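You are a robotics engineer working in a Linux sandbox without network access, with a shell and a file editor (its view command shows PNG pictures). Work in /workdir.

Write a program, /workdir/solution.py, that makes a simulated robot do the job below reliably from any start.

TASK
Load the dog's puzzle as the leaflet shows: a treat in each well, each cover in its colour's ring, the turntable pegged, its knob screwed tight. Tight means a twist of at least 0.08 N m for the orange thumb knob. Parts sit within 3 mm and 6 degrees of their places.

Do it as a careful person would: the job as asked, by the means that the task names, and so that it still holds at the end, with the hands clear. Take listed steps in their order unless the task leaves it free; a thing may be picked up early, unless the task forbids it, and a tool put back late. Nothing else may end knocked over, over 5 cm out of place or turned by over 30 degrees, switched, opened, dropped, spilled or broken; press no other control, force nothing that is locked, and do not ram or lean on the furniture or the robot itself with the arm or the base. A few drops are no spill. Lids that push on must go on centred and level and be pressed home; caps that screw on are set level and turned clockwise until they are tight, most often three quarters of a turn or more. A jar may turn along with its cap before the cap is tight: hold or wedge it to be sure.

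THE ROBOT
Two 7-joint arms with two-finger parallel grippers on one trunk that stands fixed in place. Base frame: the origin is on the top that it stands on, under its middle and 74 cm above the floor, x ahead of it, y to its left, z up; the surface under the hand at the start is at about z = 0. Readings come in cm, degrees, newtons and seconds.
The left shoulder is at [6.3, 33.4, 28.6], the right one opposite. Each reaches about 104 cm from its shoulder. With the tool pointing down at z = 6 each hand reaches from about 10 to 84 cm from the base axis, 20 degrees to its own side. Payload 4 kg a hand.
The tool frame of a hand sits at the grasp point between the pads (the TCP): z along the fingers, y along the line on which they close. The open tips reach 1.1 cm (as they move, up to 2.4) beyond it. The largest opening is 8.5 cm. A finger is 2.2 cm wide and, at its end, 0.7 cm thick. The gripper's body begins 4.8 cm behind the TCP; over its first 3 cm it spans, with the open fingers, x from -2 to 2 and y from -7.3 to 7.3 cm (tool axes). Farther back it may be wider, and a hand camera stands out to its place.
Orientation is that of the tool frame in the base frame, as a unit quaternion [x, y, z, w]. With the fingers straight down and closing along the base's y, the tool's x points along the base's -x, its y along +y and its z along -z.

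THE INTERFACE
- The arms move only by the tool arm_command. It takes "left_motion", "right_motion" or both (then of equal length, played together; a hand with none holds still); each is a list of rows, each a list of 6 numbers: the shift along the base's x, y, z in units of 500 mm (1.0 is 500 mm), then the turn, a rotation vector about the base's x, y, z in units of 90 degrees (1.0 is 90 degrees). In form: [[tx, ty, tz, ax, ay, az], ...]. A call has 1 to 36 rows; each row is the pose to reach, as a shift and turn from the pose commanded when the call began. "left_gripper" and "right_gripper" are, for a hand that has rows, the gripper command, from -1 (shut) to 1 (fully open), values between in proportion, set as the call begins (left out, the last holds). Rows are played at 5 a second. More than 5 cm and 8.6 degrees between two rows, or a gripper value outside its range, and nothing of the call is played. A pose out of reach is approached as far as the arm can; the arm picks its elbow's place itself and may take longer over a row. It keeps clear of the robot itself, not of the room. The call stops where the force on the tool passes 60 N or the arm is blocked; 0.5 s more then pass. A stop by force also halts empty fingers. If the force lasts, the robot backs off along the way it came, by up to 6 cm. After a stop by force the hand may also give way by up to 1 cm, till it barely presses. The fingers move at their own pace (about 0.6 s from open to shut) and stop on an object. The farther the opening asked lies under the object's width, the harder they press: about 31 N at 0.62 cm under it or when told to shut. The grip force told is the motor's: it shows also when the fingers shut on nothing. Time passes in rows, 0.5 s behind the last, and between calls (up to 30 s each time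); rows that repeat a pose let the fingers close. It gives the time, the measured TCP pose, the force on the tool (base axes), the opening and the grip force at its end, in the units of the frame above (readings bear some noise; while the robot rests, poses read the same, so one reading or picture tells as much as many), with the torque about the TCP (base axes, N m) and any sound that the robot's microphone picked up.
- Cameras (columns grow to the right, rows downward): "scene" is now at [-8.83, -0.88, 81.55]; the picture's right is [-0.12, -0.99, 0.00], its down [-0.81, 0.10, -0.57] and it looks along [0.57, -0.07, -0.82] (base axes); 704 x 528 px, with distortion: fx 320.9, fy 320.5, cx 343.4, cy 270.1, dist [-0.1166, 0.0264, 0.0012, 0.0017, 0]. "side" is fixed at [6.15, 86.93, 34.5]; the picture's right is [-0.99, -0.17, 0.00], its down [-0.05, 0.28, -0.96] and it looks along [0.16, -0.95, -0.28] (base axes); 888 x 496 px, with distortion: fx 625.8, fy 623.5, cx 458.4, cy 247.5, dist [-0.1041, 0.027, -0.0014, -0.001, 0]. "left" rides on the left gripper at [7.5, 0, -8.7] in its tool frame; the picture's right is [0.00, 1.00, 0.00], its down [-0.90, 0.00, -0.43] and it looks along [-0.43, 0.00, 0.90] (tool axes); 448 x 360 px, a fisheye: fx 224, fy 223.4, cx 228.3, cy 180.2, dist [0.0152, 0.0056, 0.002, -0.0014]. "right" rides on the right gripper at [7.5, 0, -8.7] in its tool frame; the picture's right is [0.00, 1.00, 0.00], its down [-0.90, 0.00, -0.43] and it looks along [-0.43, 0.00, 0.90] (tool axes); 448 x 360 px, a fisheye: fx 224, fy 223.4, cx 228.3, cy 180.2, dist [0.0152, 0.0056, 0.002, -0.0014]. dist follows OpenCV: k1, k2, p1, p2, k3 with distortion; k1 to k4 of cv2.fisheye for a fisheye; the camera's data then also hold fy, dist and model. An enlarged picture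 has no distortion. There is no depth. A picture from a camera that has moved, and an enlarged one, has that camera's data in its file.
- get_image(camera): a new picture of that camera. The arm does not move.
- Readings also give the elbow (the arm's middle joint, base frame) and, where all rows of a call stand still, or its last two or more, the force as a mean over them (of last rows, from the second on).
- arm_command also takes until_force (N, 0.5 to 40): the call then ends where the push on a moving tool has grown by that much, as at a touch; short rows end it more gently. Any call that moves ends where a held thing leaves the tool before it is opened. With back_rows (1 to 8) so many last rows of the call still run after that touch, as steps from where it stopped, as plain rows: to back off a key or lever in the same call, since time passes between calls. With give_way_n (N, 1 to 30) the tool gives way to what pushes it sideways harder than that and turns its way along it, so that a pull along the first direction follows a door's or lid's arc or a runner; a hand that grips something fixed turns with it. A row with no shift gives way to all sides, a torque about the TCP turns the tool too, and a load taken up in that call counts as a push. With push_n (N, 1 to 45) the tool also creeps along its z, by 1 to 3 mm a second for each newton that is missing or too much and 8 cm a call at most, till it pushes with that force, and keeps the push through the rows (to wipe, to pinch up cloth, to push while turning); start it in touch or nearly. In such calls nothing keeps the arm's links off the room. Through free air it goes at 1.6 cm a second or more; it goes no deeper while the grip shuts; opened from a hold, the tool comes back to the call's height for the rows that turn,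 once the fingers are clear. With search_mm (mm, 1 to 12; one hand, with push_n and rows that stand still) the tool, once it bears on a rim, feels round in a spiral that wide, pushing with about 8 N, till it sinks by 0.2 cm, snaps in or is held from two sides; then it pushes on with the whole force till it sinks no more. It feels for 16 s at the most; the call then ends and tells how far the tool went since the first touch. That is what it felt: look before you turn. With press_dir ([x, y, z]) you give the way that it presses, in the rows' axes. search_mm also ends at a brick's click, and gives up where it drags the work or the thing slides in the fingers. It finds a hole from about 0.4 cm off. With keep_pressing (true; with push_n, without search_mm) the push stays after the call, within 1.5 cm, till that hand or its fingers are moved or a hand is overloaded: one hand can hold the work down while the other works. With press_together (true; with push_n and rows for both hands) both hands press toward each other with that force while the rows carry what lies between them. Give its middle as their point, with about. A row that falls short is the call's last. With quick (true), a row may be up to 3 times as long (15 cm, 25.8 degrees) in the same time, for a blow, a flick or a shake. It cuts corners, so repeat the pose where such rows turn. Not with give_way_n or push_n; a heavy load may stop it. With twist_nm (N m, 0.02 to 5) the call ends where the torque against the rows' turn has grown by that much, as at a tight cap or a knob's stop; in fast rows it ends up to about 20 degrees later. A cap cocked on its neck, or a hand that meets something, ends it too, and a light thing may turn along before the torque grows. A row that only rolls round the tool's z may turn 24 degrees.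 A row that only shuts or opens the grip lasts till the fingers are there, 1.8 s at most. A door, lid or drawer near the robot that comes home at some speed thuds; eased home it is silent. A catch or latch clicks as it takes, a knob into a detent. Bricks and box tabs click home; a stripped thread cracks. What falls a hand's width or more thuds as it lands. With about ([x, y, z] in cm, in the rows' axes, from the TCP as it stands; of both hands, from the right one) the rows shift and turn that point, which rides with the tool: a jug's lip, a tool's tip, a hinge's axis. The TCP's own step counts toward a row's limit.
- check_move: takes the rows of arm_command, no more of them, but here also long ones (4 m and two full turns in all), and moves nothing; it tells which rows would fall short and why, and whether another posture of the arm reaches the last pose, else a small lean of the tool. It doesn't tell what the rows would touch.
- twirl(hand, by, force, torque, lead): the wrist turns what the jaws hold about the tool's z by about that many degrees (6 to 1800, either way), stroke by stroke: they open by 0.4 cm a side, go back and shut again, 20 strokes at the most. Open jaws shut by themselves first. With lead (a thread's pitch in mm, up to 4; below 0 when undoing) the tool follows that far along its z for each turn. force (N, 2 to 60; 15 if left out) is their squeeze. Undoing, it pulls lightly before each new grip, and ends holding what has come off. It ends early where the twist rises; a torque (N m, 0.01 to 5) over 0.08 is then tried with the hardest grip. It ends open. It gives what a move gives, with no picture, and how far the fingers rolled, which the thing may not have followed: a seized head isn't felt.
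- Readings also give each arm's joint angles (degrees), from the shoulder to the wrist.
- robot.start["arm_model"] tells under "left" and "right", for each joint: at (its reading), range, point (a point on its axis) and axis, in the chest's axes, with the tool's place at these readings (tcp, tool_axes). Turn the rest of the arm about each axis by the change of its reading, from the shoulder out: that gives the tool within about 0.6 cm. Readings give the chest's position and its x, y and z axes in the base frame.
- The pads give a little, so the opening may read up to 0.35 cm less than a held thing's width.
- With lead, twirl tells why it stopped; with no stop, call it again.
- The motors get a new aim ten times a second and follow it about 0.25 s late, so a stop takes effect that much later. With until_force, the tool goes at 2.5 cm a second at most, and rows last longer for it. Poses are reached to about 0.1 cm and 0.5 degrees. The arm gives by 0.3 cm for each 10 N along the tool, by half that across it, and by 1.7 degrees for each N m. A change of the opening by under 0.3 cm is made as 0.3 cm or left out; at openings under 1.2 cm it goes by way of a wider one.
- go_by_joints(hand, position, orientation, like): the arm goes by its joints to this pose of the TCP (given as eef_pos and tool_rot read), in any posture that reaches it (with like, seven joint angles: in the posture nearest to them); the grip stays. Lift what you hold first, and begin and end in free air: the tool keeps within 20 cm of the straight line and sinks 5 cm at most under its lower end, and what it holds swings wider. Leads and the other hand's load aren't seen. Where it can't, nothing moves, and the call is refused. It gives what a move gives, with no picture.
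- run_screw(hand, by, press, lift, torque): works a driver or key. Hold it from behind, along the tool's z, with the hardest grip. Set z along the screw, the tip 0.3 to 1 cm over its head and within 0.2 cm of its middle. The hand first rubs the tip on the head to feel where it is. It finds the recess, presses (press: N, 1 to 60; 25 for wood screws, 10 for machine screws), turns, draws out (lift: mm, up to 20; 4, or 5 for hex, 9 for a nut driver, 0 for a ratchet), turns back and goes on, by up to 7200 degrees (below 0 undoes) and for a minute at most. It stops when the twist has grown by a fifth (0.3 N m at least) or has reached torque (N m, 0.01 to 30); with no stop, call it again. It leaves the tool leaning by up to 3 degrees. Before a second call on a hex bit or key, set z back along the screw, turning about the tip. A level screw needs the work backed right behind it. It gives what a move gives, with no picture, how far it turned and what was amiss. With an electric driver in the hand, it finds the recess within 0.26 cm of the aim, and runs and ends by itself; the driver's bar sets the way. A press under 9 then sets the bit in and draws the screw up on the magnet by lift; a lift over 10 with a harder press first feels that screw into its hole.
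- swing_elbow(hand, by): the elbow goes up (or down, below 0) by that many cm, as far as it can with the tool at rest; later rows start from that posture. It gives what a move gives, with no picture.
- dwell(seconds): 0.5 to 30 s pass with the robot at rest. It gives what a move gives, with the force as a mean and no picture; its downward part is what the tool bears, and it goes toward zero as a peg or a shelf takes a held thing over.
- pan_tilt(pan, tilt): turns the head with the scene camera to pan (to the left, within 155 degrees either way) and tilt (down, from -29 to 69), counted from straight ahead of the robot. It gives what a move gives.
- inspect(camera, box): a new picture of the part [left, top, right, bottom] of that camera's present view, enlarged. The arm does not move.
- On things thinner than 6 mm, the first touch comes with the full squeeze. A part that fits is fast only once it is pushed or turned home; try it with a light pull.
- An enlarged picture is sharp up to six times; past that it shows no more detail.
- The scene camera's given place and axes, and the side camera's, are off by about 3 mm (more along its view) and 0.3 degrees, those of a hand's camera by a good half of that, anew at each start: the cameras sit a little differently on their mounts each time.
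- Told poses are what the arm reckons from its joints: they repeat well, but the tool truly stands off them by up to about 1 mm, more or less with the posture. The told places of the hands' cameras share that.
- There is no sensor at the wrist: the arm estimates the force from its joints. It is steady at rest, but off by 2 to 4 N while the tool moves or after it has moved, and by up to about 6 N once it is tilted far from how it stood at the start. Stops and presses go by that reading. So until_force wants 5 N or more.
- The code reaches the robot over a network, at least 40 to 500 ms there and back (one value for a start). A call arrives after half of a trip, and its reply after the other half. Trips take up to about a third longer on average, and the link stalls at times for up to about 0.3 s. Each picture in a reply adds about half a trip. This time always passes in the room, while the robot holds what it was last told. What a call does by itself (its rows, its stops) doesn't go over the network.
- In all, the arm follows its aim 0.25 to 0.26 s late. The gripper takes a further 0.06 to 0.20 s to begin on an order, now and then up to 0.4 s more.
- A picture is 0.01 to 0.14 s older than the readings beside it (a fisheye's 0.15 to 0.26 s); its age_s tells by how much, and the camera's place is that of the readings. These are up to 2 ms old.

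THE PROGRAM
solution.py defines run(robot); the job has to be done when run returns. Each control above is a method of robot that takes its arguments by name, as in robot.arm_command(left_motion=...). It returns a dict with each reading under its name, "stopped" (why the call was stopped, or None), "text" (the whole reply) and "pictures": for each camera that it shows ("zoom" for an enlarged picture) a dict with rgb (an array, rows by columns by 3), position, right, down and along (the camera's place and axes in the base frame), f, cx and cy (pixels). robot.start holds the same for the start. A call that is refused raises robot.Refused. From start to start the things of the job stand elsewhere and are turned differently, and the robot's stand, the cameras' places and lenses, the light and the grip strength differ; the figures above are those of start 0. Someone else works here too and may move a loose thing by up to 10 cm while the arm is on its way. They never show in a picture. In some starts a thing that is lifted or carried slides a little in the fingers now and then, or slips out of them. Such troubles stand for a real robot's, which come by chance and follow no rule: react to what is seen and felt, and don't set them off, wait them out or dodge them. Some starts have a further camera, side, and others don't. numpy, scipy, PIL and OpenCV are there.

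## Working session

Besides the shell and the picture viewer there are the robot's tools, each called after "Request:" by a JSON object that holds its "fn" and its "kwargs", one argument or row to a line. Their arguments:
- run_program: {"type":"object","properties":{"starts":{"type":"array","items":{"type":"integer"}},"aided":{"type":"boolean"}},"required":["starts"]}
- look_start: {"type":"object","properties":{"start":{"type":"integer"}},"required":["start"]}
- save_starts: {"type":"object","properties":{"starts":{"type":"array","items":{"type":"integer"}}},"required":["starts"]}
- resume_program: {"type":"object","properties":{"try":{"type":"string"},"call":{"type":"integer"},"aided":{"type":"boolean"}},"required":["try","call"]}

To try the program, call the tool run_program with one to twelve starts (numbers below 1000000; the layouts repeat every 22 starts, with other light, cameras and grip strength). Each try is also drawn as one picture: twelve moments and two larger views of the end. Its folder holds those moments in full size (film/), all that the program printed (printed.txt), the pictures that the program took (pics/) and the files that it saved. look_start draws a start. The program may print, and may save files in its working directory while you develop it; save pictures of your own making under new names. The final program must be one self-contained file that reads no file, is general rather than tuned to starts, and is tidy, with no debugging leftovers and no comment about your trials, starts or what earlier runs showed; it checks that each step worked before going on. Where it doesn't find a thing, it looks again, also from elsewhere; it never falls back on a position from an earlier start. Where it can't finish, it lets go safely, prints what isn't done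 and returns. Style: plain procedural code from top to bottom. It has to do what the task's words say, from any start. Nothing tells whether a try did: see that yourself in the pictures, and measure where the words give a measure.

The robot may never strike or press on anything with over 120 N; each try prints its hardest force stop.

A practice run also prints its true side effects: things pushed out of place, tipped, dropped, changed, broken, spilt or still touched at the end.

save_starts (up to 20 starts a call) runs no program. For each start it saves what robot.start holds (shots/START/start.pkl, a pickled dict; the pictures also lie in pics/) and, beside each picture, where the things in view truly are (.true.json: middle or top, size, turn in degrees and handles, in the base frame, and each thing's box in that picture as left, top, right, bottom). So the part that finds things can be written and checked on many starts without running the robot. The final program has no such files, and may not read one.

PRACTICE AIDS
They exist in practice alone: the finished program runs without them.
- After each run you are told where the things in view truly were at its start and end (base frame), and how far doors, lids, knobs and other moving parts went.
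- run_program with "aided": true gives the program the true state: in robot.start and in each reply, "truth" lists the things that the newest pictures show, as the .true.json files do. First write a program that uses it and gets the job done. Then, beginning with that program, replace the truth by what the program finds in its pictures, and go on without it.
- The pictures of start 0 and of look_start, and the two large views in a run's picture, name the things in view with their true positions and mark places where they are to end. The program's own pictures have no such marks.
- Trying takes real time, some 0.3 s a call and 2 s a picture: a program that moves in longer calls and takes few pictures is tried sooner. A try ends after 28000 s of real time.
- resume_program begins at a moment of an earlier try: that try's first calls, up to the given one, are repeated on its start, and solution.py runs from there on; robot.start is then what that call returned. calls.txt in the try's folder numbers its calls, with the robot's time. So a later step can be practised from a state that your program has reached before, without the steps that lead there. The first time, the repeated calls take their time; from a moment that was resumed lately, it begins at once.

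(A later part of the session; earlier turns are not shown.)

View /tmp/v.png

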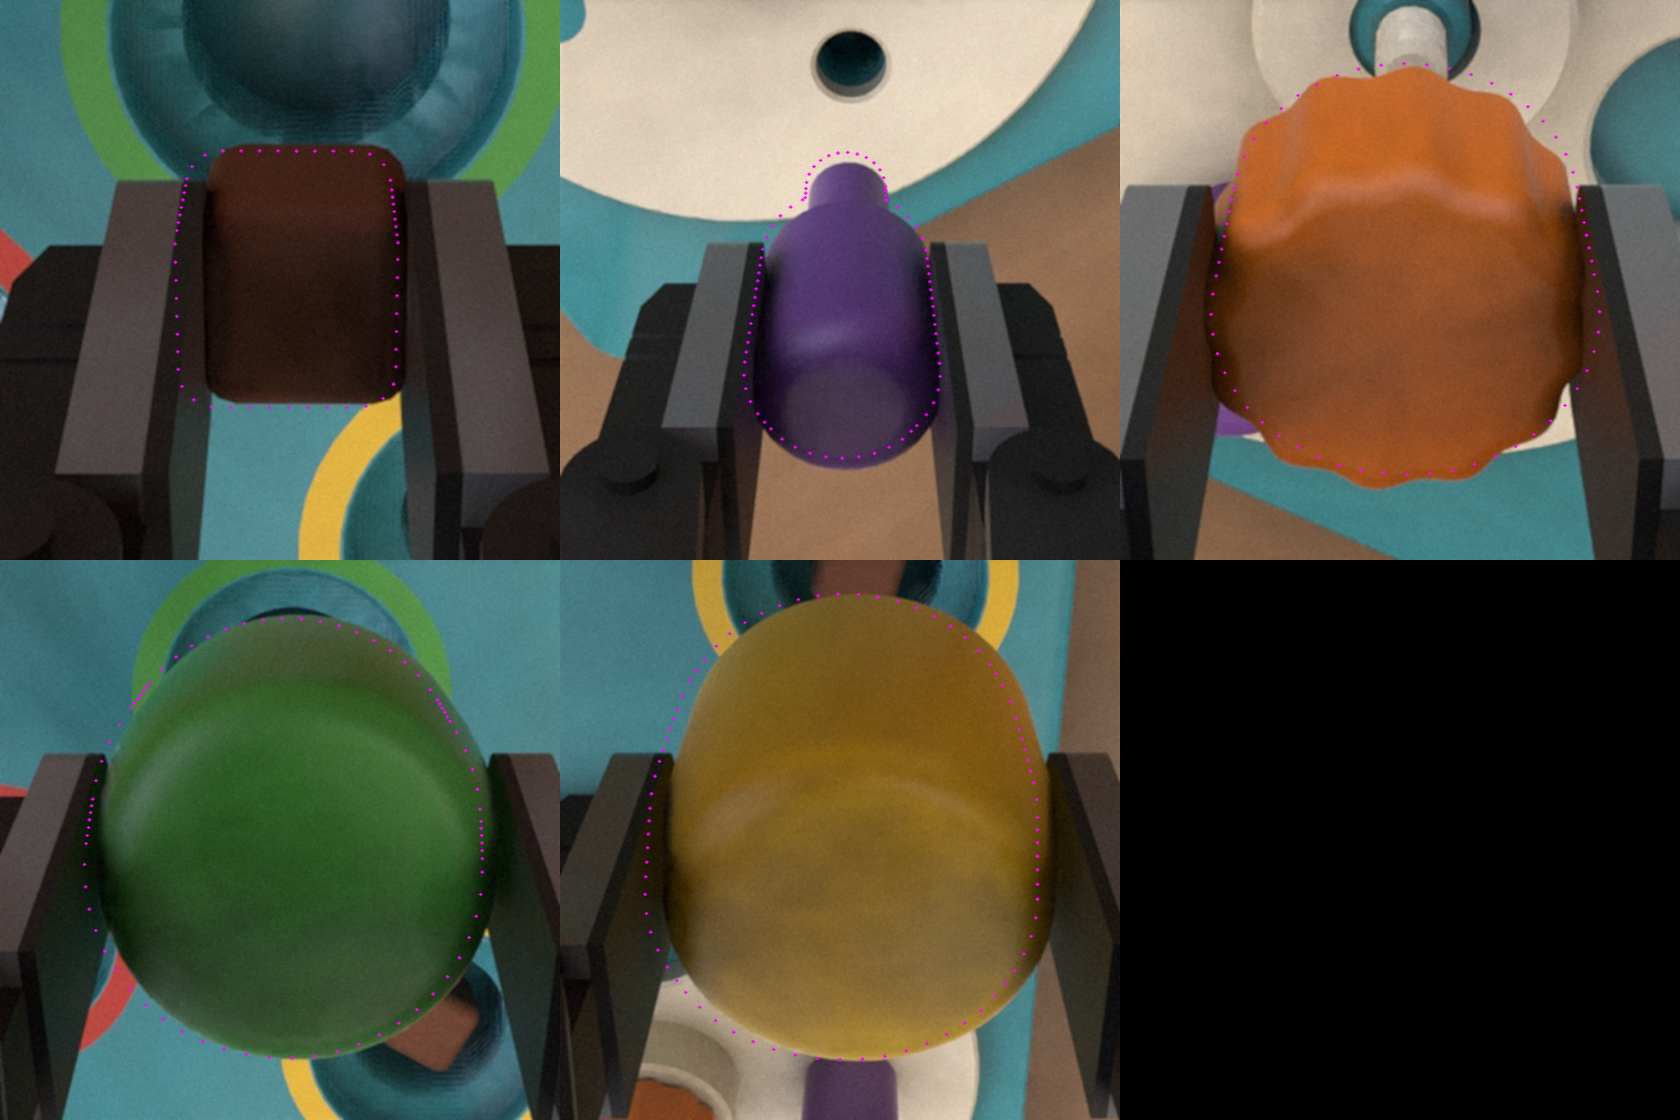

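```bash
cd /workdir && wc -l src/*.py dev/* && cat src/1_shapes.py src/2_vision.py
```

```text
  129 src/1_shapes.py
  197 src/2_vision.py
  256 src/3_plan.py
   89 src/4_move.py
  276 src/5_find.py
  265 src/6_job.py
    2 dev/build.sh
   29 dev/col.py
    6 dev/ed.py
   19 dev/events.py
   51 dev/explib.py
   77 dev/geo.py
   39 dev/harvest.py
   66 dev/hook.py
   35 dev/lib.py
   17 dev/moves.py
   24 dev/replay.py
   15 dev/shapefit.py
   37 dev/shapefit2.py
 1629 total
"""Load the dog's puzzle: treats into the wells, then the turntable, its peg, its knob and the covers.

Lengths are in cm and angles in degrees. A pose is a 4 x 4 matrix. A thing's origin is the middle of
its foot (the board's is the foot of its post, on the top face). A hand's pose has its origin at the
TCP, x toward the hand's camera and z back along the wrist, so a hand that points down is upright.
"""
import cv2
import numpy as np
from scipy.optimize import least_squares, linear_sum_assignment
from scipy.spatial.transform import Rotation


# ---------------------------------------------------------------- poses and shapes

def pose_at(place, yaw=0.0, tilt=0.0):
    """The pose at a place, tilted about its own y and turned about the vertical."""
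    pose = np.eye(4)
    pose[:3, :3] = Rotation.from_euler("ZY", [yaw, tilt], degrees=True).as_matrix()
    pose[:3, 3] = place
    return pose


def nudged(pose, change):
    """The pose shifted by change[:3] and turned about its origin by the rotation vector change[3:]."""
    new = pose.copy()
    new[:3, :3] = Rotation.from_rotvec(change[3:], degrees=True).as_matrix() @ pose[:3, :3]
    new[:3, 3] += change[:3]
    return new


def raised(pose, height):
    new = pose.copy()
    new[..., 2, 3] += height
    return new


def carried(pose, points):
    """Points given in a pose's own axes, in the axes that the pose is given in."""
    return np.asarray(points, float) @ pose[:3, :3].T + pose[:3, 3]


def heading(pose):
    return np.degrees(np.arctan2(-pose[0, 1], pose[1, 1]))


def lean(pose):
    return np.degrees(np.arccos(np.clip(pose[2, 2], -1, 1)))


def sine(angle):
    return np.sin(np.radians(angle))


def wrapped(angle, period=360.0):
    return (angle + period / 2) % period - period / 2


def circle(radius, z=0.0, centre=(0.0, 0.0), count=60):
    angle = np.linspace(0, 2 * np.pi, count, endpoint=False)
    return np.c_[centre[0] + radius * np.cos(angle), centre[1] + radius * np.sin(angle), np.full(count, z)]


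def lathed(*profile):
    return np.vstack([circle(radius, z) for radius, z in profile])


def oblong(x0, x1, y0, y1, corner=0.0, z=0.0):
    return np.vstack([circle(corner, z, (x, y), 24)
                      for x in (x0 + corner, x1 - corner) for y in (y0 + corner, y1 - corner)])


BOARD_TOP = 3.2
BOARD_OUTLINE = (-8.9, 22.7, -8.8, 8.8)
PLAIN_WELLS = [(-4.5, 0.0), (2.25, 3.9)]
RINGS = [(12.3, 4.6), (12.3, -4.6), (18.5, 0.0)]
PEG_HOLE = (0.0, -4.5)
DISC_TOP = 0.67     # of the turntable, over its foot
COVERS = ["green cover", "yellow cover", "red cover"]

# A shape is a list of convex bodies, each with +1 where it has the thing's colour and -1 for a hole in that.
COVER_SHAPE = [(lathed((2.31, 0), (2.35, 0.3), (2.35, 1.8), (2.12, 3.35), (1.97, 3.6), (1.75, 3.7)), 1)]
SHAPES = {
    "board": [(np.vstack([oblong(*BOARD_OUTLINE, 1.2, z) for z in (0, -BOARD_TOP)]), 1),
              (circle(0.745, 0, PEG_HOLE), -1), (lathed((0.4, 2.2), (0.4, 3.25)), -1)]
             + [(circle(1.78, 0, well), -1) for well in PLAIN_WELLS]
             + [(circle(3.1, 0, ring), -1) for ring in RINGS],
    "turntable": [(lathed((7.5, 0), (7.5, 0.6), (7.42, DISC_TOP)), 1), (circle(0.76, 2.05), -1),
                  (circle(0.71, DISC_TOP, PEG_HOLE), -1), (circle(1.6, DISC_TOP, (4.5, 0)), -1),
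                  (circle(0.68, DISC_TOP, (-4.5, -0.58)), -1), (circle(0.68, DISC_TOP, (2.26, 3.35)), -1)],
    "peg": [(lathed((0.5, 0), (0.6, 0.19), (0.6, 2.4)), 1),
            (lathed((1.1, 2.4), (1.1, 4.82), (0.97, 5.05), (0.74, 5.2)), 1)],
    "knob": [(lathed((1.6, 0), (1.6, 1.6), (1.4, 1.78)), 1)],
    "treat": [(np.vstack([oblong(-half, half, -half, half, half - 0.55, z)
                          for half, z in ((0.7, 0.02), (0.85, 0.25), (0.85, 1.45), (0.7, 1.68))]), 1)],
    "leaflet": [(np.array([[0, -21, 0], [0, 21, 0], [14.7, 21, 26.5], [14.7, -21, 26.5]]), 1)],
    **dict.fromkeys(COVERS, COVER_SHAPE),
}
ROUGHNESS = {"knob": 0.035, "treat": 0.02, "leaflet": 0.08}

# Hue from, hue to, saturation from, saturation to, least brightness; after balancing on the table's wood.
COLOURS = {
    "wood": (21.5, 33, 0.27, 0.56, 0.12), "brown": (8, 20.5, 0.34, 1, 0.08), "red": (-20, 10, 0.38, 1, 0.12),
    "orange": (14, 34, 0.57, 1, 0.2), "yellow": (37, 70, 0.33, 1, 0.2), "green": (80, 150, 0.22, 1, 0.12),
    "teal": (160, 215, 0.24, 1, 0.22), "purple": (245, 325, 0.18, 1, 0.1), "pale": (-180, 360, 0, 0.26, 0.42),
}
WOOD = np.array([1.0, 0.762, 0.58])

# Colour, width and height of each thing.
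THINGS = {
    "board": ("teal", 17.6, 0.0), "leaflet": ("pale", 42.0, 26.5), "stand": ("teal", 4.8, 3.0),
    "turntable": ("pale", 15.0, 2.05), "peg": ("purple", 2.2, 5.2), "knob": ("orange", 3.2, 1.8),
    "treat": ("brown", 1.7, 1.7), **{cover: (cover.split()[0], 4.7, 3.7) for cover in COVERS},
}

# How far up its axis a part is gripped, and how wide it is there.
BITES = {"treat": (1.55, 1.7), "turntable": (1.55, 3.8), "peg": (3.8, 2.2), "knob": (1.5, 3.2),
         **dict.fromkeys(COVERS, (1.8, 4.7))}

# The height of a part's foot over the board's top where it may first touch, and where it is to be let go.
HEIGHTS = {"treat": (-2.2, -2.2), "turntable": (3.25, 0.0), "peg": (DISC_TOP, -1.7), "knob": (3.25, 3.0),
           **dict.fromkeys(COVERS, (0.0, -0.7))}

READINGS = {}   # the robot's latest readings
GAINS = {}      # camera: colour gains
MOUNTS = {}     # hand: how far its camera sits off its told place
FIXTURES = {}   # the poses of the board, the leaflet and the corner of the walls; the table's size and bare spots
LOOSE = {}      # name: poses of the things that lie about
SEATS = {}      # name: the places on the board that are still to be filled
PLACED = []     # (name, pose on the board) of the parts that are in place


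# ---------------------------------------------------------------- pictures

def project(picture, points):
    """The pixels of points; far outside the picture for points that are not before the camera."""
    camera = picture["pose"]
    x, y, z = np.moveaxis((points - camera[:3, 3]) @ camera[:3, :3], -1, 0)
    k = picture.get("dist")
    if picture.get("model") == "fisheye":
        radius = np.hypot(x, y) + 1e-9
        angle = np.arctan2(radius, z)
        scale = angle * np.polyval([k[3], k[2], k[1], k[0], 1], angle ** 2) / radius
        u, v, hidden = x * scale, y * scale, angle > 1.08
    else:
        u, v = x / np.maximum(z, 0.1), y / np.maximum(z, 0.1)
        square = u * u + v * v
        hidden = square > 3
        if k is not None:
            scale = np.polyval([k[4], k[1], k[0], 1], square)
            u, v = (u * scale + 2 * k[2] * u * v + k[3] * (square + 2 * u * u),
                    v * scale + 2 * k[3] * u * v + k[2] * (square + 2 * v * v))
    pixels = np.stack([picture["cx"] + picture["f"] * u,
                       picture["cy"] + picture.get("fy", picture["f"]) * v], -1)
    return np.where(hidden[..., None], -1e4, pixels)


def sampled(image, pixels, outside=0.0):
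    return cv2.remap(image, pixels.astype(np.float32), None, cv2.INTER_LINEAR, borderValue=outside)


def prepared(raw, gain=(1.0, 1.0, 1.0), mount=np.zeros(6)):
    """A picture with its camera's pose, corrected for the mount, and its colours balanced."""
    told = np.eye(4)
    told[:3] = np.c_[raw["right"], raw["down"], raw["along"], raw["position"]]
    smooth = cv2.GaussianBlur((raw["rgb"] * np.array(gain) / 255).astype(np.float32), (0, 0), 0.8)
    return {**raw, "pose": told @ nudged(np.eye(4), mount), "smooth": smooth,
            "hsv": cv2.cvtColor(smooth, cv2.COLOR_RGB2HSV)}


def mask(picture, colour):
    low, high, least, most, bright = COLOURS[colour]
    hue, saturation, value = np.moveaxis(picture["hsv"], -1, 0)
    return (((hue - low) % 360 <= high - low) & (saturation >= least) & (saturation <= most)
            & (value >= bright)).astype(np.float32)


def grid(centre, half, step, z):
    """A level square of points; columns run along x and rows along y."""
    ticks = np.arange(-half, half + step / 2, step)
    x, y = np.meshgrid(centre[0] + ticks, centre[1] + ticks)
    return np.dstack([x, y, np.full_like(x, z)])


def colour_map(view, colour, points):
    """Which points of a grid have a colour (NaN where unseen). A view is a list of pictures from one place."""
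    result = np.full(points.shape[:2], np.nan, np.float32)
    for picture in view:
        part = sampled(mask(picture, colour), project(picture, points), np.nan)
        result = np.where(np.isnan(part), result, part)
    return result


def colour_gain(raw):
    """The gains that take a camera's colour cast off the wooden table."""
    picture = prepared(raw)
    pixels = project(picture, grid((30, 0), 30, 0.5, 0))
    hue, saturation, value = np.moveaxis(sampled(picture["hsv"], pixels), -1, 0)
    wooden = (hue > 16) & (hue < 38) & (saturation > 0.22) & (saturation < 0.64) & (value > 0.15)
    if wooden.sum() < 200:
        return np.ones(3)
    wood = sampled(picture["smooth"], pixels)[wooden]
    return WOOD / np.median(wood / wood[:, :1], axis=0)


def disc(width, step):
    size = int(width / step) // 2 * 2 + 1
    return cv2.getStructuringElement(cv2.MORPH_ELLIPSE, (size, size))


def patches(view, colour, points, thinnest):
    """The patches of a colour on a grid, as (middle, area, grid points)."""
    step = points[0, 1, 0] - points[0, 0, 0]
    found = (colour_map(view, colour, points) > 0.5).astype(np.uint8)
    count, labels = cv2.connectedComponents(cv2.morphologyEx(found, cv2.MORPH_OPEN, disc(thinnest, step)))
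    groups = [points[labels == label] for label in range(1, count)]
    return [(group.mean(0), len(group) * step ** 2, group) for group in groups]


def match(view, layers, points, yaws):
    """The level pose at which a pattern agrees best with a view, and how well (1 at the most).

    Each layer names colours, and lists convex outlines with the weight that these colours have there.
    """
    step = points[0, 1, 0] - points[0, 0, 0]
    half = int(max(np.hypot(*outline[:, :2].T).max() for _, areas in layers for outline, _ in areas) / step) + 1
    maps = [np.pad(np.nan_to_num(sum(colour_map(view, colour, points) for colour in colours)), half)
            for colours, _ in layers]
    best = (-np.inf, None)
    for yaw in yaws:
        score, full = 0.0, 0.0
        for found, (_, areas) in zip(maps, layers):
            pattern = np.zeros((2 * half + 1, 2 * half + 1), np.float32)
            for outline, weight in areas:
                corners = (carried(pose_at((0, 0, 0), yaw), outline)[:, :2] / step + half) * 16
                cv2.fillConvexPoly(pattern, cv2.convexHull(corners.astype(np.int32)), weight, shift=4)
            score = score + cv2.matchTemplate(found, pattern, cv2.TM_CCORR)
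            full += pattern.clip(0).sum()
        if score.max() / full > best[0]:
            best = (score.max() / full, pose_at(points.reshape(-1, 3)[score.argmax()], yaw))
    return best


def outline_points(shape, eye):
    """Points along a shape's edges as seen from eye: the points, steps along the edges, and their sides."""
    flats = [((body - eye)[:, :2] / np.maximum(eye[2] - body[:, 2:], 0.5)).astype(np.float32) for body, _ in shape]
    hulls = [cv2.convexHull(flat, returnPoints=False)[:, 0] for flat in flats]
    points, steps, sides = [], [], []
    for index, ((body, side), hull) in enumerate(zip(shape, hulls)):
        loop = body[np.r_[hull, hull[0]]]
        run = np.r_[0, np.cumsum(np.linalg.norm(np.diff(loop, axis=0), axis=1))]
        marks = np.linspace(0, run[-1], int(40 + 2 * run[-1]), endpoint=False)
        here, ahead, behind = (np.stack([np.interp(marks + shift, run, loop[:, axis], period=run[-1])
                                         for axis in range(3)], 1) for shift in (0, 0.05, -0.05))
        free = np.ones(len(here), bool)
        for other, (_, other_side) in enumerate(shape):
            if other != index and side > 0 and other_side > 0:
                flat = (here - eye)[:, :2] / np.maximum(eye[2] - here[:, 2:], 0.5)
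                free &= [cv2.pointPolygonTest(flats[other][hulls[other]], tuple(point), False) < 0 for point in flat]
        points.append(here[free])
        steps.append((ahead - behind)[free])
        sides.append(np.full(free.sum(), side))
    return np.vstack(points), np.vstack(steps), np.concatenate(sides)


def find_edges(picture, name, pose, reach):
    """Look across a thing's outline for the picture's edges, within reach (cm) of where the pose puts them.

    With a long reach only edges of its colour count. Gives the outline's points in the thing's own axes,
    the edges' pixels, their normals, their uncertainty in pixels, and the number of points in view.
    """
    eye = picture["pose"][:3, 3]
    points, steps, sides = outline_points([(carried(pose, body), side) for body, side in SHAPES[name]], eye)
    pixels = project(picture, points)
    normals = (project(picture, points + 0.1 * steps) - pixels) @ [[0, 1], [-1, 0]] * sides[:, None]
    length = np.linalg.norm(normals, axis=1)
    inside = ((pixels > 4) & (pixels < np.array(picture["rgb"].shape[1::-1]) - 5)).all(1) & (length > 0)
    points, pixels, normals = points[inside], pixels[inside], normals[inside] / length[inside, None]
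    if not len(points):
        return points, pixels, normals, np.zeros(0), 0
    scale = picture["f"] / np.linalg.norm(points - eye, axis=1)
    span = int(max(2 * reach * np.median(scale), 5))
    lines = pixels[:, None] + normals[:, None] * np.arange(-span - 4, span + 5)[:, None] / 2
    colours = sampled(picture["smooth"], lines, (np.nan,) * 3)
    strength = np.nan_to_num(np.linalg.norm(colours[:, 6:-2] - colours[:, 2:-6], axis=2))
    if reach > 0.2:
        own = sampled(mask(picture, THINGS[name][0]), lines)
        nearness = 1 - 0.5 * np.linspace(-1, 1, 2 * span + 1) ** 2
        strength = np.sqrt(strength) * own[:, :-8] * (1 - own[:, 8:]) * nearness
    peak = strength.argmax(1).clip(1, 2 * span - 1)
    before, at, after = (strength[np.arange(len(peak)), peak + shift] for shift in (-1, 0, 1))
    offset = (peak - span + (after - before) / (2 * (2 * at - before - after) + 1e-9)) / 2
    good = (at >= before) & (at >= after) & (at > 0.03)
    return (carried(np.linalg.inv(pose), points[good]), (pixels + normals * offset[:, None])[good], normals[good],
            (0.3 + ROUGHNESS.get(name, 0.012) * scale)[good], len(points))


def fit(pictures, name, pose, spread, reach, mount_spread=np.zeros(6)):
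    """Move a thing's pose till its outline lies on the pictures' edges, which lie within reach (cm).

    The spreads tell how far the shift and turn of the thing, and of the camera on its mount, may be
    off (0 holds one fixed). Gives the pose, the share of the outline that found an edge, and the mount.
    """
    spread = np.r_[spread, mount_spread]
    free = spread > 0
    change = np.zeros(12)

    def remounted():
        mount = nudged(np.eye(4), change[6:])
        return [{**picture, "pose": picture["pose"] @ mount} for picture in pictures]

    def misses():
        moved = nudged(pose, change[:6])
        return np.concatenate([((project(picture, carried(moved, points)) - pixels) * normals).sum(1) / noise
                               for picture, (points, pixels, normals, noise, _) in zip(remounted(), edges)])

    def residuals(scaled):
        change[free] = scaled * spread[free]
        miss = misses()
        return np.r_[np.sign(miss) * slack * np.sqrt(np.log1p((miss / slack) ** 2)), 3 * scaled]

    for reach in (reach, reach / 2, min(reach / 2, 0.25), 0.12, 0.06):
        edges = [find_edges(picture, name, nudged(pose, change[:6]), reach) for picture in remounted()]
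        slack = 1 + 12 * reach
        change[free] = least_squares(residuals, change[free] / spread[free], max_nfev=15).x * spread[free]
    share = (np.abs(misses()) < 2.5).sum() / max(sum(edge[4] for edge in edges), 50)
    return nudged(pose, change[:6]), share, change[6:]
```

```bash
cd /workdir && cat src/3_plan.py src/4_move.py
```

```text
# ---------------------------------------------------------------- reach and room

SIDES = {"left": 1, "right": -1}
SHOULDER = np.array([6.0, 33.0, 28.58])
UPPER_ARM, FOREARM, WRIST = 42.1, 31.45, 30.95
TOOL = np.diag([1.0, -1.0, -1.0])   # the robot's tool axes in a hand's axes
CARRY_HEIGHT = 9.5                  # of a carried part's foot: above all that stands on the board


def hand_pose(hand):
    pose = pose_at(READINGS[hand + "_eef_pos"])
    pose[:3, :3] = Rotation.from_quat(READINGS[hand + "_tool_rot"]).as_matrix() @ TOOL
    return pose


def parking_pose(hand):
    return pose_at((32, 32 * SIDES[hand], 62), 0, -30)


def joints_for(hand, poses):
    """The joint angles that reach each of the poses with the elbow straight up."""
    side = SIDES[hand]
    wrist = poses[:, :3, 3] + WRIST * poses[:, :3, 2] - SHOULDER * (1, side, 1)
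    span = np.linalg.norm(wrist, axis=1)
    swing = np.arctan2(wrist[:, 1], wrist[:, 0])
    bend = np.arccos(np.clip((span ** 2 - UPPER_ARM ** 2 - FOREARM ** 2) / (2 * UPPER_ARM * FOREARM), -1, 1))
    dip = np.arccos(wrist[:, 2] / span) - np.arctan2(FOREARM * np.sin(bend), UPPER_ARM + FOREARM * np.cos(bend))
    forearm = Rotation.from_euler("ZY", np.c_[swing, dip + bend])
    twist, nod, roll = (forearm.inv() * Rotation.from_matrix(poses[:, :3, :3] @ TOOL)).as_euler("ZYZ").T
    return wrapped(np.degrees(np.c_[-side * swing, dip, 0 * dip, bend, side * twist, nod, side * roll + np.pi]))


def poses_for(hand, joints):
    """The hand's poses for rows of joint angles with the elbow straight up."""
    side = SIDES[hand]
    swing, dip, _, bend, twist, nod, roll = np.radians(joints).T
    upper = Rotation.from_euler("ZY", np.c_[-side * swing, dip])
    forearm = Rotation.from_euler("ZY", np.c_[-side * swing, dip + bend])
    tool = forearm * Rotation.from_euler("ZYZ", np.c_[side * twist, nod, side * roll + np.pi])
    poses = np.tile(np.eye(4), (len(joints), 1, 1))
    poses[:, :3, :3] = tool.as_matrix() @ TOOL
    poses[:, :3, 3] = (SHOULDER * (1, side, 1) + upper.apply((0, 0, UPPER_ARM)) + forearm.apply((0, 0, FOREARM))
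                       + tool.apply((0, 0, WRIST)))
    return poses


def finger_length(opening):
    return 2.4 - 1.3 * (opening / 8.5) ** 3


def hand_balls(opening):
    """Balls (x, y, z, radius) that fill the fingers, the gripper, its camera and the wrist."""
    half, tip = opening / 2, -finger_length(opening)
    balls = [(x, half + 0.35, tip + 0.35, 0.35) for x in (-0.75, 0.75)]
    balls += [(x, half + 0.7, tip + 1.2, 0.65) for x in (-0.45, 0.45)]
    balls += [(0, half + 0.7, tip + 3, 1.2), (0, half + 1.3, tip + 5, 1.7), (0, half / 2 + 3.6, 4.8, 2.0),
              (0, 4.2, 7.2, 2.4), (7.2, 1.0, 10.2, 2.6), (-3.8, 1.2, 11.0, 2.8), (4.2, 4.2, 15.5, 3.0)]
    balls += [(x, -y, z, radius) for x, y, z, radius in balls]
    return np.array(balls + [(0, 0, z, 4.8) for z in (10.5, 15, 20, 25, 31)])


def middle(name, pose):
    return carried(pose, (0, 0, THINGS[name][2] / 2))


def lying_pose(name, place, yaw):
    """The pose of a part on its side, with its middle over a place on what it rests on."""
    _, width, height = THINGS[name]
    return pose_at(np.add(place, (0, 0, width / 2)), yaw, 90) @ pose_at((0, 0, -height / 2))


def upturned(name, pose):
    return pose @ pose_at((0, 0, THINGS[name][2]), 0, 180)


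def on_board(point):
    x0, x1, y0, y1 = BOARD_OUTLINE
    x, y, _ = carried(np.linalg.inv(FIXTURES["board"]), point)
    return x0 < x < x1 and y0 < y < y1


def pillars(besides):
    """Upright cylinders (x, y, radius, top) round the robot's columns and the parts, but for the part at besides."""
    board = FIXTURES["board"]
    result = [(6, 33, 6.5, 70), (6, -33, 6.5, 70), (0, 0, 7.5, 17), (-2, 0, 5, 90), (*board[:2, 3], 0.7, 6.5)]
    things = [(name, pose) for name in LOOSE for pose in LOOSE[name] if pose is not besides]
    for name, pose in things + [(name, board @ pose) for name, pose in PLACED]:
        _, width, height = THINGS[name]
        x, y, z = middle(name, pose)
        if name == "turntable":
            result += [(x, y, width / 2, pose[2, 3] + DISC_TOP), (x, y, 1.9, z + height / 2)]
        elif 45 < lean(pose) < 135:
            result.append((x, y, np.hypot(width, height) / 2, z + width / 2))
        else:
            result.append((x, y, width * (0.7 if name == "treat" else 0.5), z + height / 2))
    return result


def beyond(*gaps):
    """The distance to a body from the distances to its faces, which stand square to each other."""
    return np.sqrt(sum(np.maximum(gap, 0) ** 2 for gap in gaps)) + np.minimum(np.max(gaps, axis=0), 0)


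def leaflet_gap(points):
    if "leaflet" not in FIXTURES:
        return np.full(points.shape[:-1], np.inf)
    x, y, z = np.moveaxis(carried(np.linalg.inv(FIXTURES["leaflet"]), points), -1, 0)
    return beyond(np.max([0.485 * z - 0.875 * x, z - 26.5, x - 19.5], axis=0), np.abs(y) - 21)


def room_at(points, besides=None):
    """How far points are from the walls, the leaflet, the board, the robot's columns and the parts."""
    x0, x1, y0, y1 = BOARD_OUTLINE
    x, y, z = np.moveaxis(carried(np.linalg.inv(FIXTURES["board"]), points), -1, 0)
    room = np.minimum(beyond(np.maximum(x0 - x, x - x1), np.maximum(y0 - y, y - y1), z), leaflet_gap(points))
    x, y, z = np.moveaxis(carried(np.linalg.inv(FIXTURES["corner"]), points), -1, 0)
    room = np.minimum(room, np.minimum(-x, y))
    for x, y, radius, top in pillars(besides):
        aside = np.hypot(points[..., 0] - x, points[..., 1] - y) - radius
        room = np.minimum(room, beyond(aside, points[..., 2] - top))
    return room


def crowding(poses, balls, besides=None):
    """A cost for each pose that grows as the balls come near to things; infinite where they would touch."""
    points = np.einsum("nij,bj->nbi", poses[:, :3, :3], balls[:, :3]) + poses[:, None, :3, 3]
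    ease = (np.minimum(room_at(points, besides), points[..., 2]) - balls[:, 3]) / (0.15 + 0.7 * balls[:, 3])
    return np.where(ease.min(1) > 0.2, (np.maximum(1.3 - ease, 0) ** 2).sum(1), np.inf)


def strain(hand, poses):
    """A cost for each pose that grows toward the joints' limits; infinite where they are too near."""
    low, high = np.array([[-130, -50, -9, 15, -100, 8, -163], [130, 100, 9, 143, 100, 113, 163]])
    joints = joints_for(hand, poses)
    spare = np.minimum(joints - low, high - joints)
    cost = (np.maximum(1 - spare / (20, 10, 1, 10, 40, 10, 60), 0) ** 2).sum(1)
    return np.where(spare.min(1) > 0, 2 * cost, np.inf)


def effort(hand, poses, opening, lift, besides=None):
    """The cost of going straight down by lift to each of the poses."""
    cost = strain(hand, poses) + strain(hand, raised(poses, lift)) + np.arccos(poses[:, 2, 2].clip(-1, 1)) * 4
    able = np.isfinite(cost)
    for height in (0, lift / 2, lift):
        cost[able] += crowding(raised(poses[able], height), hand_balls(opening), besides)
    return cost


def grip_poses(name, pose):
    """The hand poses in which a part can be gripped: across its axis, and not too far from upright."""
    bite = BITES[name][0]
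    if lean(pose) > 135:
        pose, bite = upturned(name, pose), max(THINGS[name][2] - bite, 1.4)
    grips = np.array([pose @ pose_at((0, 0, bite + 0.7 * abs(sine(tilt))), yaw, tilt) @ pose_at((0, 0, 1.6))
                      for yaw in range(0, 360, 90 if name == "treat" else 15) for tilt in range(-88, 89, 8)])
    grips = grips[grips[:, 2, 2] > 0.6]
    return raised(grips, 0.7 * sine(lean(pose)) * np.abs(grips[:, 2, 0]))


def viewing_poses(name, places):
    """Where the hand looks at the board before it sets a part down; the turntable must not hide it."""
    back = places[:, :3, 0] * (1, 1, 0)
    views = places.copy()
    views[:, :3, 3] -= back / np.linalg.norm(back, axis=1, keepdims=True) * (9 if name == "turntable" else 0)
    return views


def placings(hand, name, held, goal, besides=None):
    """For each pose of a part in the hand: the hand poses that bring it to the goal, and their costs."""
    seated = on_board(goal[:3, 3])
    spins = range(0, 360, {"turntable": 360, "treat": 90}.get(name, 15) if seated else 15)
    goals = np.array([goal @ pose_at((0, 0, 0), spin) for spin in spins])
    places = (goals[None] @ np.linalg.inv(held)[:, None]).reshape(-1, 4, 4)
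    lift = CARRY_HEIGHT - goal[2, 3]
    if name == "treat":
        places[:, 2, 3] = np.maximum(places[:, 2, 3], BOARD_TOP * seated + 0.25 + finger_drop(places))
    cost = effort(hand, places, BITES[name][1] + 0.8, lift, besides)
    if name == "turntable" and seated:
        cost += effort(hand, raised(viewing_poses(name, places), lift), BITES[name][1], 0, besides) / 3
    if name == "knob" and seated:
        roll = joints_for(hand, places)[:, 6] * SIDES[hand]
        cost += np.where(places[:, 2, 2] > 0.998, ((roll + 100) / 40) ** 2, np.inf)
    return places.reshape(len(held), -1, 4, 4), cost.reshape(len(held), -1)


def finger_drop(poses):
    """How far the shut fingers reach below the TCP."""
    return 2.4 * poses[..., 2, 2] + 1.1 * np.abs(poses[..., 2, 0])


def plan_move(name, pose, goal, failed):
    """The cheapest way to take a part to a goal, unlike the (hand, grip) pairs that failed: (cost, hand, grip)."""
    best = (np.inf, None, None)
    grips = grip_poses(name, pose)
    for hand in SIDES:
        cost = effort(hand, grips, BITES[name][1] + 1.6, CARRY_HEIGHT - pose[2, 3], pose)
        cost += 4 * sum(np.abs(grips - grip).max(axis=(1, 2)) < 0.8 for other, grip in failed if other == hand)
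        able = np.argsort(cost)[:min(np.isfinite(cost).sum(), 120)]
        if len(able):
            places, further = placings(hand, name, np.linalg.inv(grips[able]) @ pose, goal, pose)
            rolls = joints_for(hand, places.reshape(-1, 4, 4))[:, 6].reshape(further.shape)
            further += np.abs(rolls - joints_for(hand, grips[able])[:, 6:]) / 200
            total = cost[able] + further.min(1) + 0.5 * is_parked(hand)
            total += np.abs(joints_for(hand, grips[able])[:, 6] - READINGS[hand + "_joint angles"][6]) / 200
            if total.min() < best[0]:
                best = (total.min(), hand, grips[able[total.argmin()]])
    return best


def is_parked(hand):
    return np.linalg.norm(hand_pose(hand)[:3, 3] - parking_pose(hand)[:3, 3]) < 3


def free_spots(name, pose):
    """Poses in which to set a part down on bare table that both hands reach; on its side if it is upside down."""
    points, bare = FIXTURES["bare"]
    room = np.minimum(bare, room_at(points + (0, 0, 1), pose)) - THINGS[name][1] / 2
    ease = np.where(room > 1, np.minimum(room, 7) - np.hypot(points[:, 0] - 34, points[:, 1]) / 5, -np.inf)
    chosen = []
    while len(chosen) < 4 and np.isfinite(ease.max()):
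        chosen.append(points[ease.argmax()])
        ease[np.linalg.norm(points - chosen[-1], axis=1) < 10] = -np.inf
    if lean(pose) > 135:
        return [lying_pose(name, point, yaw) for point in chosen for yaw in range(0, 360, 90)]
    return [pose_at(point) for point in chosen]


def plan_step(name, pose, goal, failed):
    """The next move for a part: (hand, grip, spot). The spot is None if it can go straight to its goal."""
    cost, hand, grip = plan_move(name, pose, goal, failed)
    best = (cost, hand, grip, None)
    if cost > 25:
        for spot in free_spots(name, pose):
            cost, hand, grip = plan_move(name, pose, spot, failed)
            if 15 + cost < best[0]:
                cost += 15 + min(plan_move(name, spot, goal, [])[0], 30)
                best = min(best, (cost, hand, grip, spot), key=lambda option: option[0])
    return best[1:]


def plan_way(hand, goal, balls):
    """Poses to pass by the joints on the way to a goal, as low as is clear of everything. None if none is."""
    ends = joints_for(hand, np.array([hand_pose(hand), goal]))
    best = (np.inf, None)
    for rise in (0, 6, 12, 20, 30):
        above = ends + rise * np.array([0, -1, 0, 0, 0, 1, 0]) * (ends[:, 1:2] > 0)
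        joints = np.vstack([np.linspace(a, b, 30) for a, b in ((ends[0], above[0]), above, (above[1], ends[1]))])
        poses = poses_for(hand, joints)
        points = np.einsum("nij,bj->nbi", poses[:, :3, :3], balls[:, :3]) + poses[:, None, :3, 3]
        room = (room_at(points) - balls[:, 3]).min(1)
        lack = max(min(2.0, room[0] - 0.3, room[-1] - 0.3) - room.min(), 0) + rise / 100
        if lack < best[0] and room.min() > min(room[0], room[-1], 0.6) - 0.4:
            best = (lack, (list(poses_for(hand, above)) if rise else []) + [goal])
    return best[1]


# ---------------------------------------------------------------- moving

def noted(reply):
    """Keep a call's readings. Gives the reason for which it was stopped, if it was."""
    READINGS.update(reply)
    return reply["stopped"]


def opening_of(hand):
    return READINGS[hand + "_gripper_width"]


def glide(robot, hand, goal, step=3.0, **options):
    """Move a hand to a pose along a straight line, by step cm a row."""
    now = hand_pose(hand)
    shift = goal[:3, 3] - now[:3, 3]
    turn = Rotation.from_matrix(goal[:3, :3] @ now[:3, :3].T).as_rotvec(degrees=True)
    count = int(np.clip(np.ceil(max(np.linalg.norm(shift) / step, np.linalg.norm(turn) / 6)), 1, 36))
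    rows = np.outer(np.arange(1, count + 1) / count, np.r_[shift / 50, turn / 90])
    return noted(robot.arm_command(**{hand + "_motion": rows.tolist()}, **options))


def settle(robot, hand, goal, point):
    """Correct the hand till a point that rides with it is where the goal pose puts it."""
    for _ in range(5):
        miss = carried(goal, point) - carried(hand_pose(hand), point)
        if np.hypot(*miss[:2]) < 0.035 and abs(miss[2]) < 0.1:
            return
        glide(robot, hand, goal, 1.0)


def set_opening(robot, hand, width):
    rows = {hand + "_motion": [[0.0] * 6] * 2, hand + "_gripper": float(np.clip(width / 4.25 - 1, -1, 1))}
    noted(robot.arm_command(**rows))


def rise(robot, hand, height):
    """Go straight up till the TCP is at this height at least."""
    now = hand_pose(hand)
    if now[2, 3] < height - 0.3:
        glide(robot, hand, raised(now, height - now[2, 3]), 1.5)


def swing(robot, hand, goal):
    """Go to a pose by the joints, with the elbow up. Tells whether the hand got there."""
    quaternion = Rotation.from_matrix(goal[:3, :3] @ TOOL).as_quat()
    try:
        return not noted(robot.go_by_joints(hand=hand, position=goal[:3, 3].tolist(), orientation=quaternion.tolist(),
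                                            like=joints_for(hand, goal[None])[0].tolist()))
    except robot.Refused:
        return False


def go(robot, hand, goal, load=np.zeros((0, 4))):
    """Take a hand, and the balls that fill its load, through free air to a pose. Tells whether it got there."""
    way = plan_way(hand, goal, np.vstack([hand_balls(opening_of(hand)), load]))
    for stop in way or []:
        start, end = joints_for(hand, np.array([hand_pose(hand), stop]))
        for pose in poses_for(hand, np.linspace(start, end, 2 + int(abs(end[0] - start[0]) / 55))[1:]):
            if not swing(robot, hand, pose):
                return False
    return way is not None


def park(robot, hand):
    """Bring a hand to its parking pose, high beside the table. Tells whether it is there."""
    for height in (CARRY_HEIGHT + 3, 25, 36):
        if not is_parked(hand):
            rise(robot, hand, height)
            go(robot, hand, parking_pose(hand))
    return is_parked(hand)


def travel(robot, hand, goal, load=np.zeros((0, 4))):
    """Park the other hand and take this one to a pose. Tells whether it got there."""
    if not all(park(robot, other) for other in SIDES if other != hand):
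        return False
    return np.abs(hand_pose(hand) - goal)[:3].max() < 0.1 or go(robot, hand, goal, load)


def park_at_first(robot):
    """Bring both arms to their parking poses from wherever they start, above all that may be on the table."""
    for hand in SIDES:
        rise(robot, hand, 38)
    for hand in 2 * sorted(SIDES, key=lambda hand: -SIDES[hand] * hand_pose(hand)[1, 3]):
        if not is_parked(hand):
            swing(robot, hand, parking_pose(hand))
```

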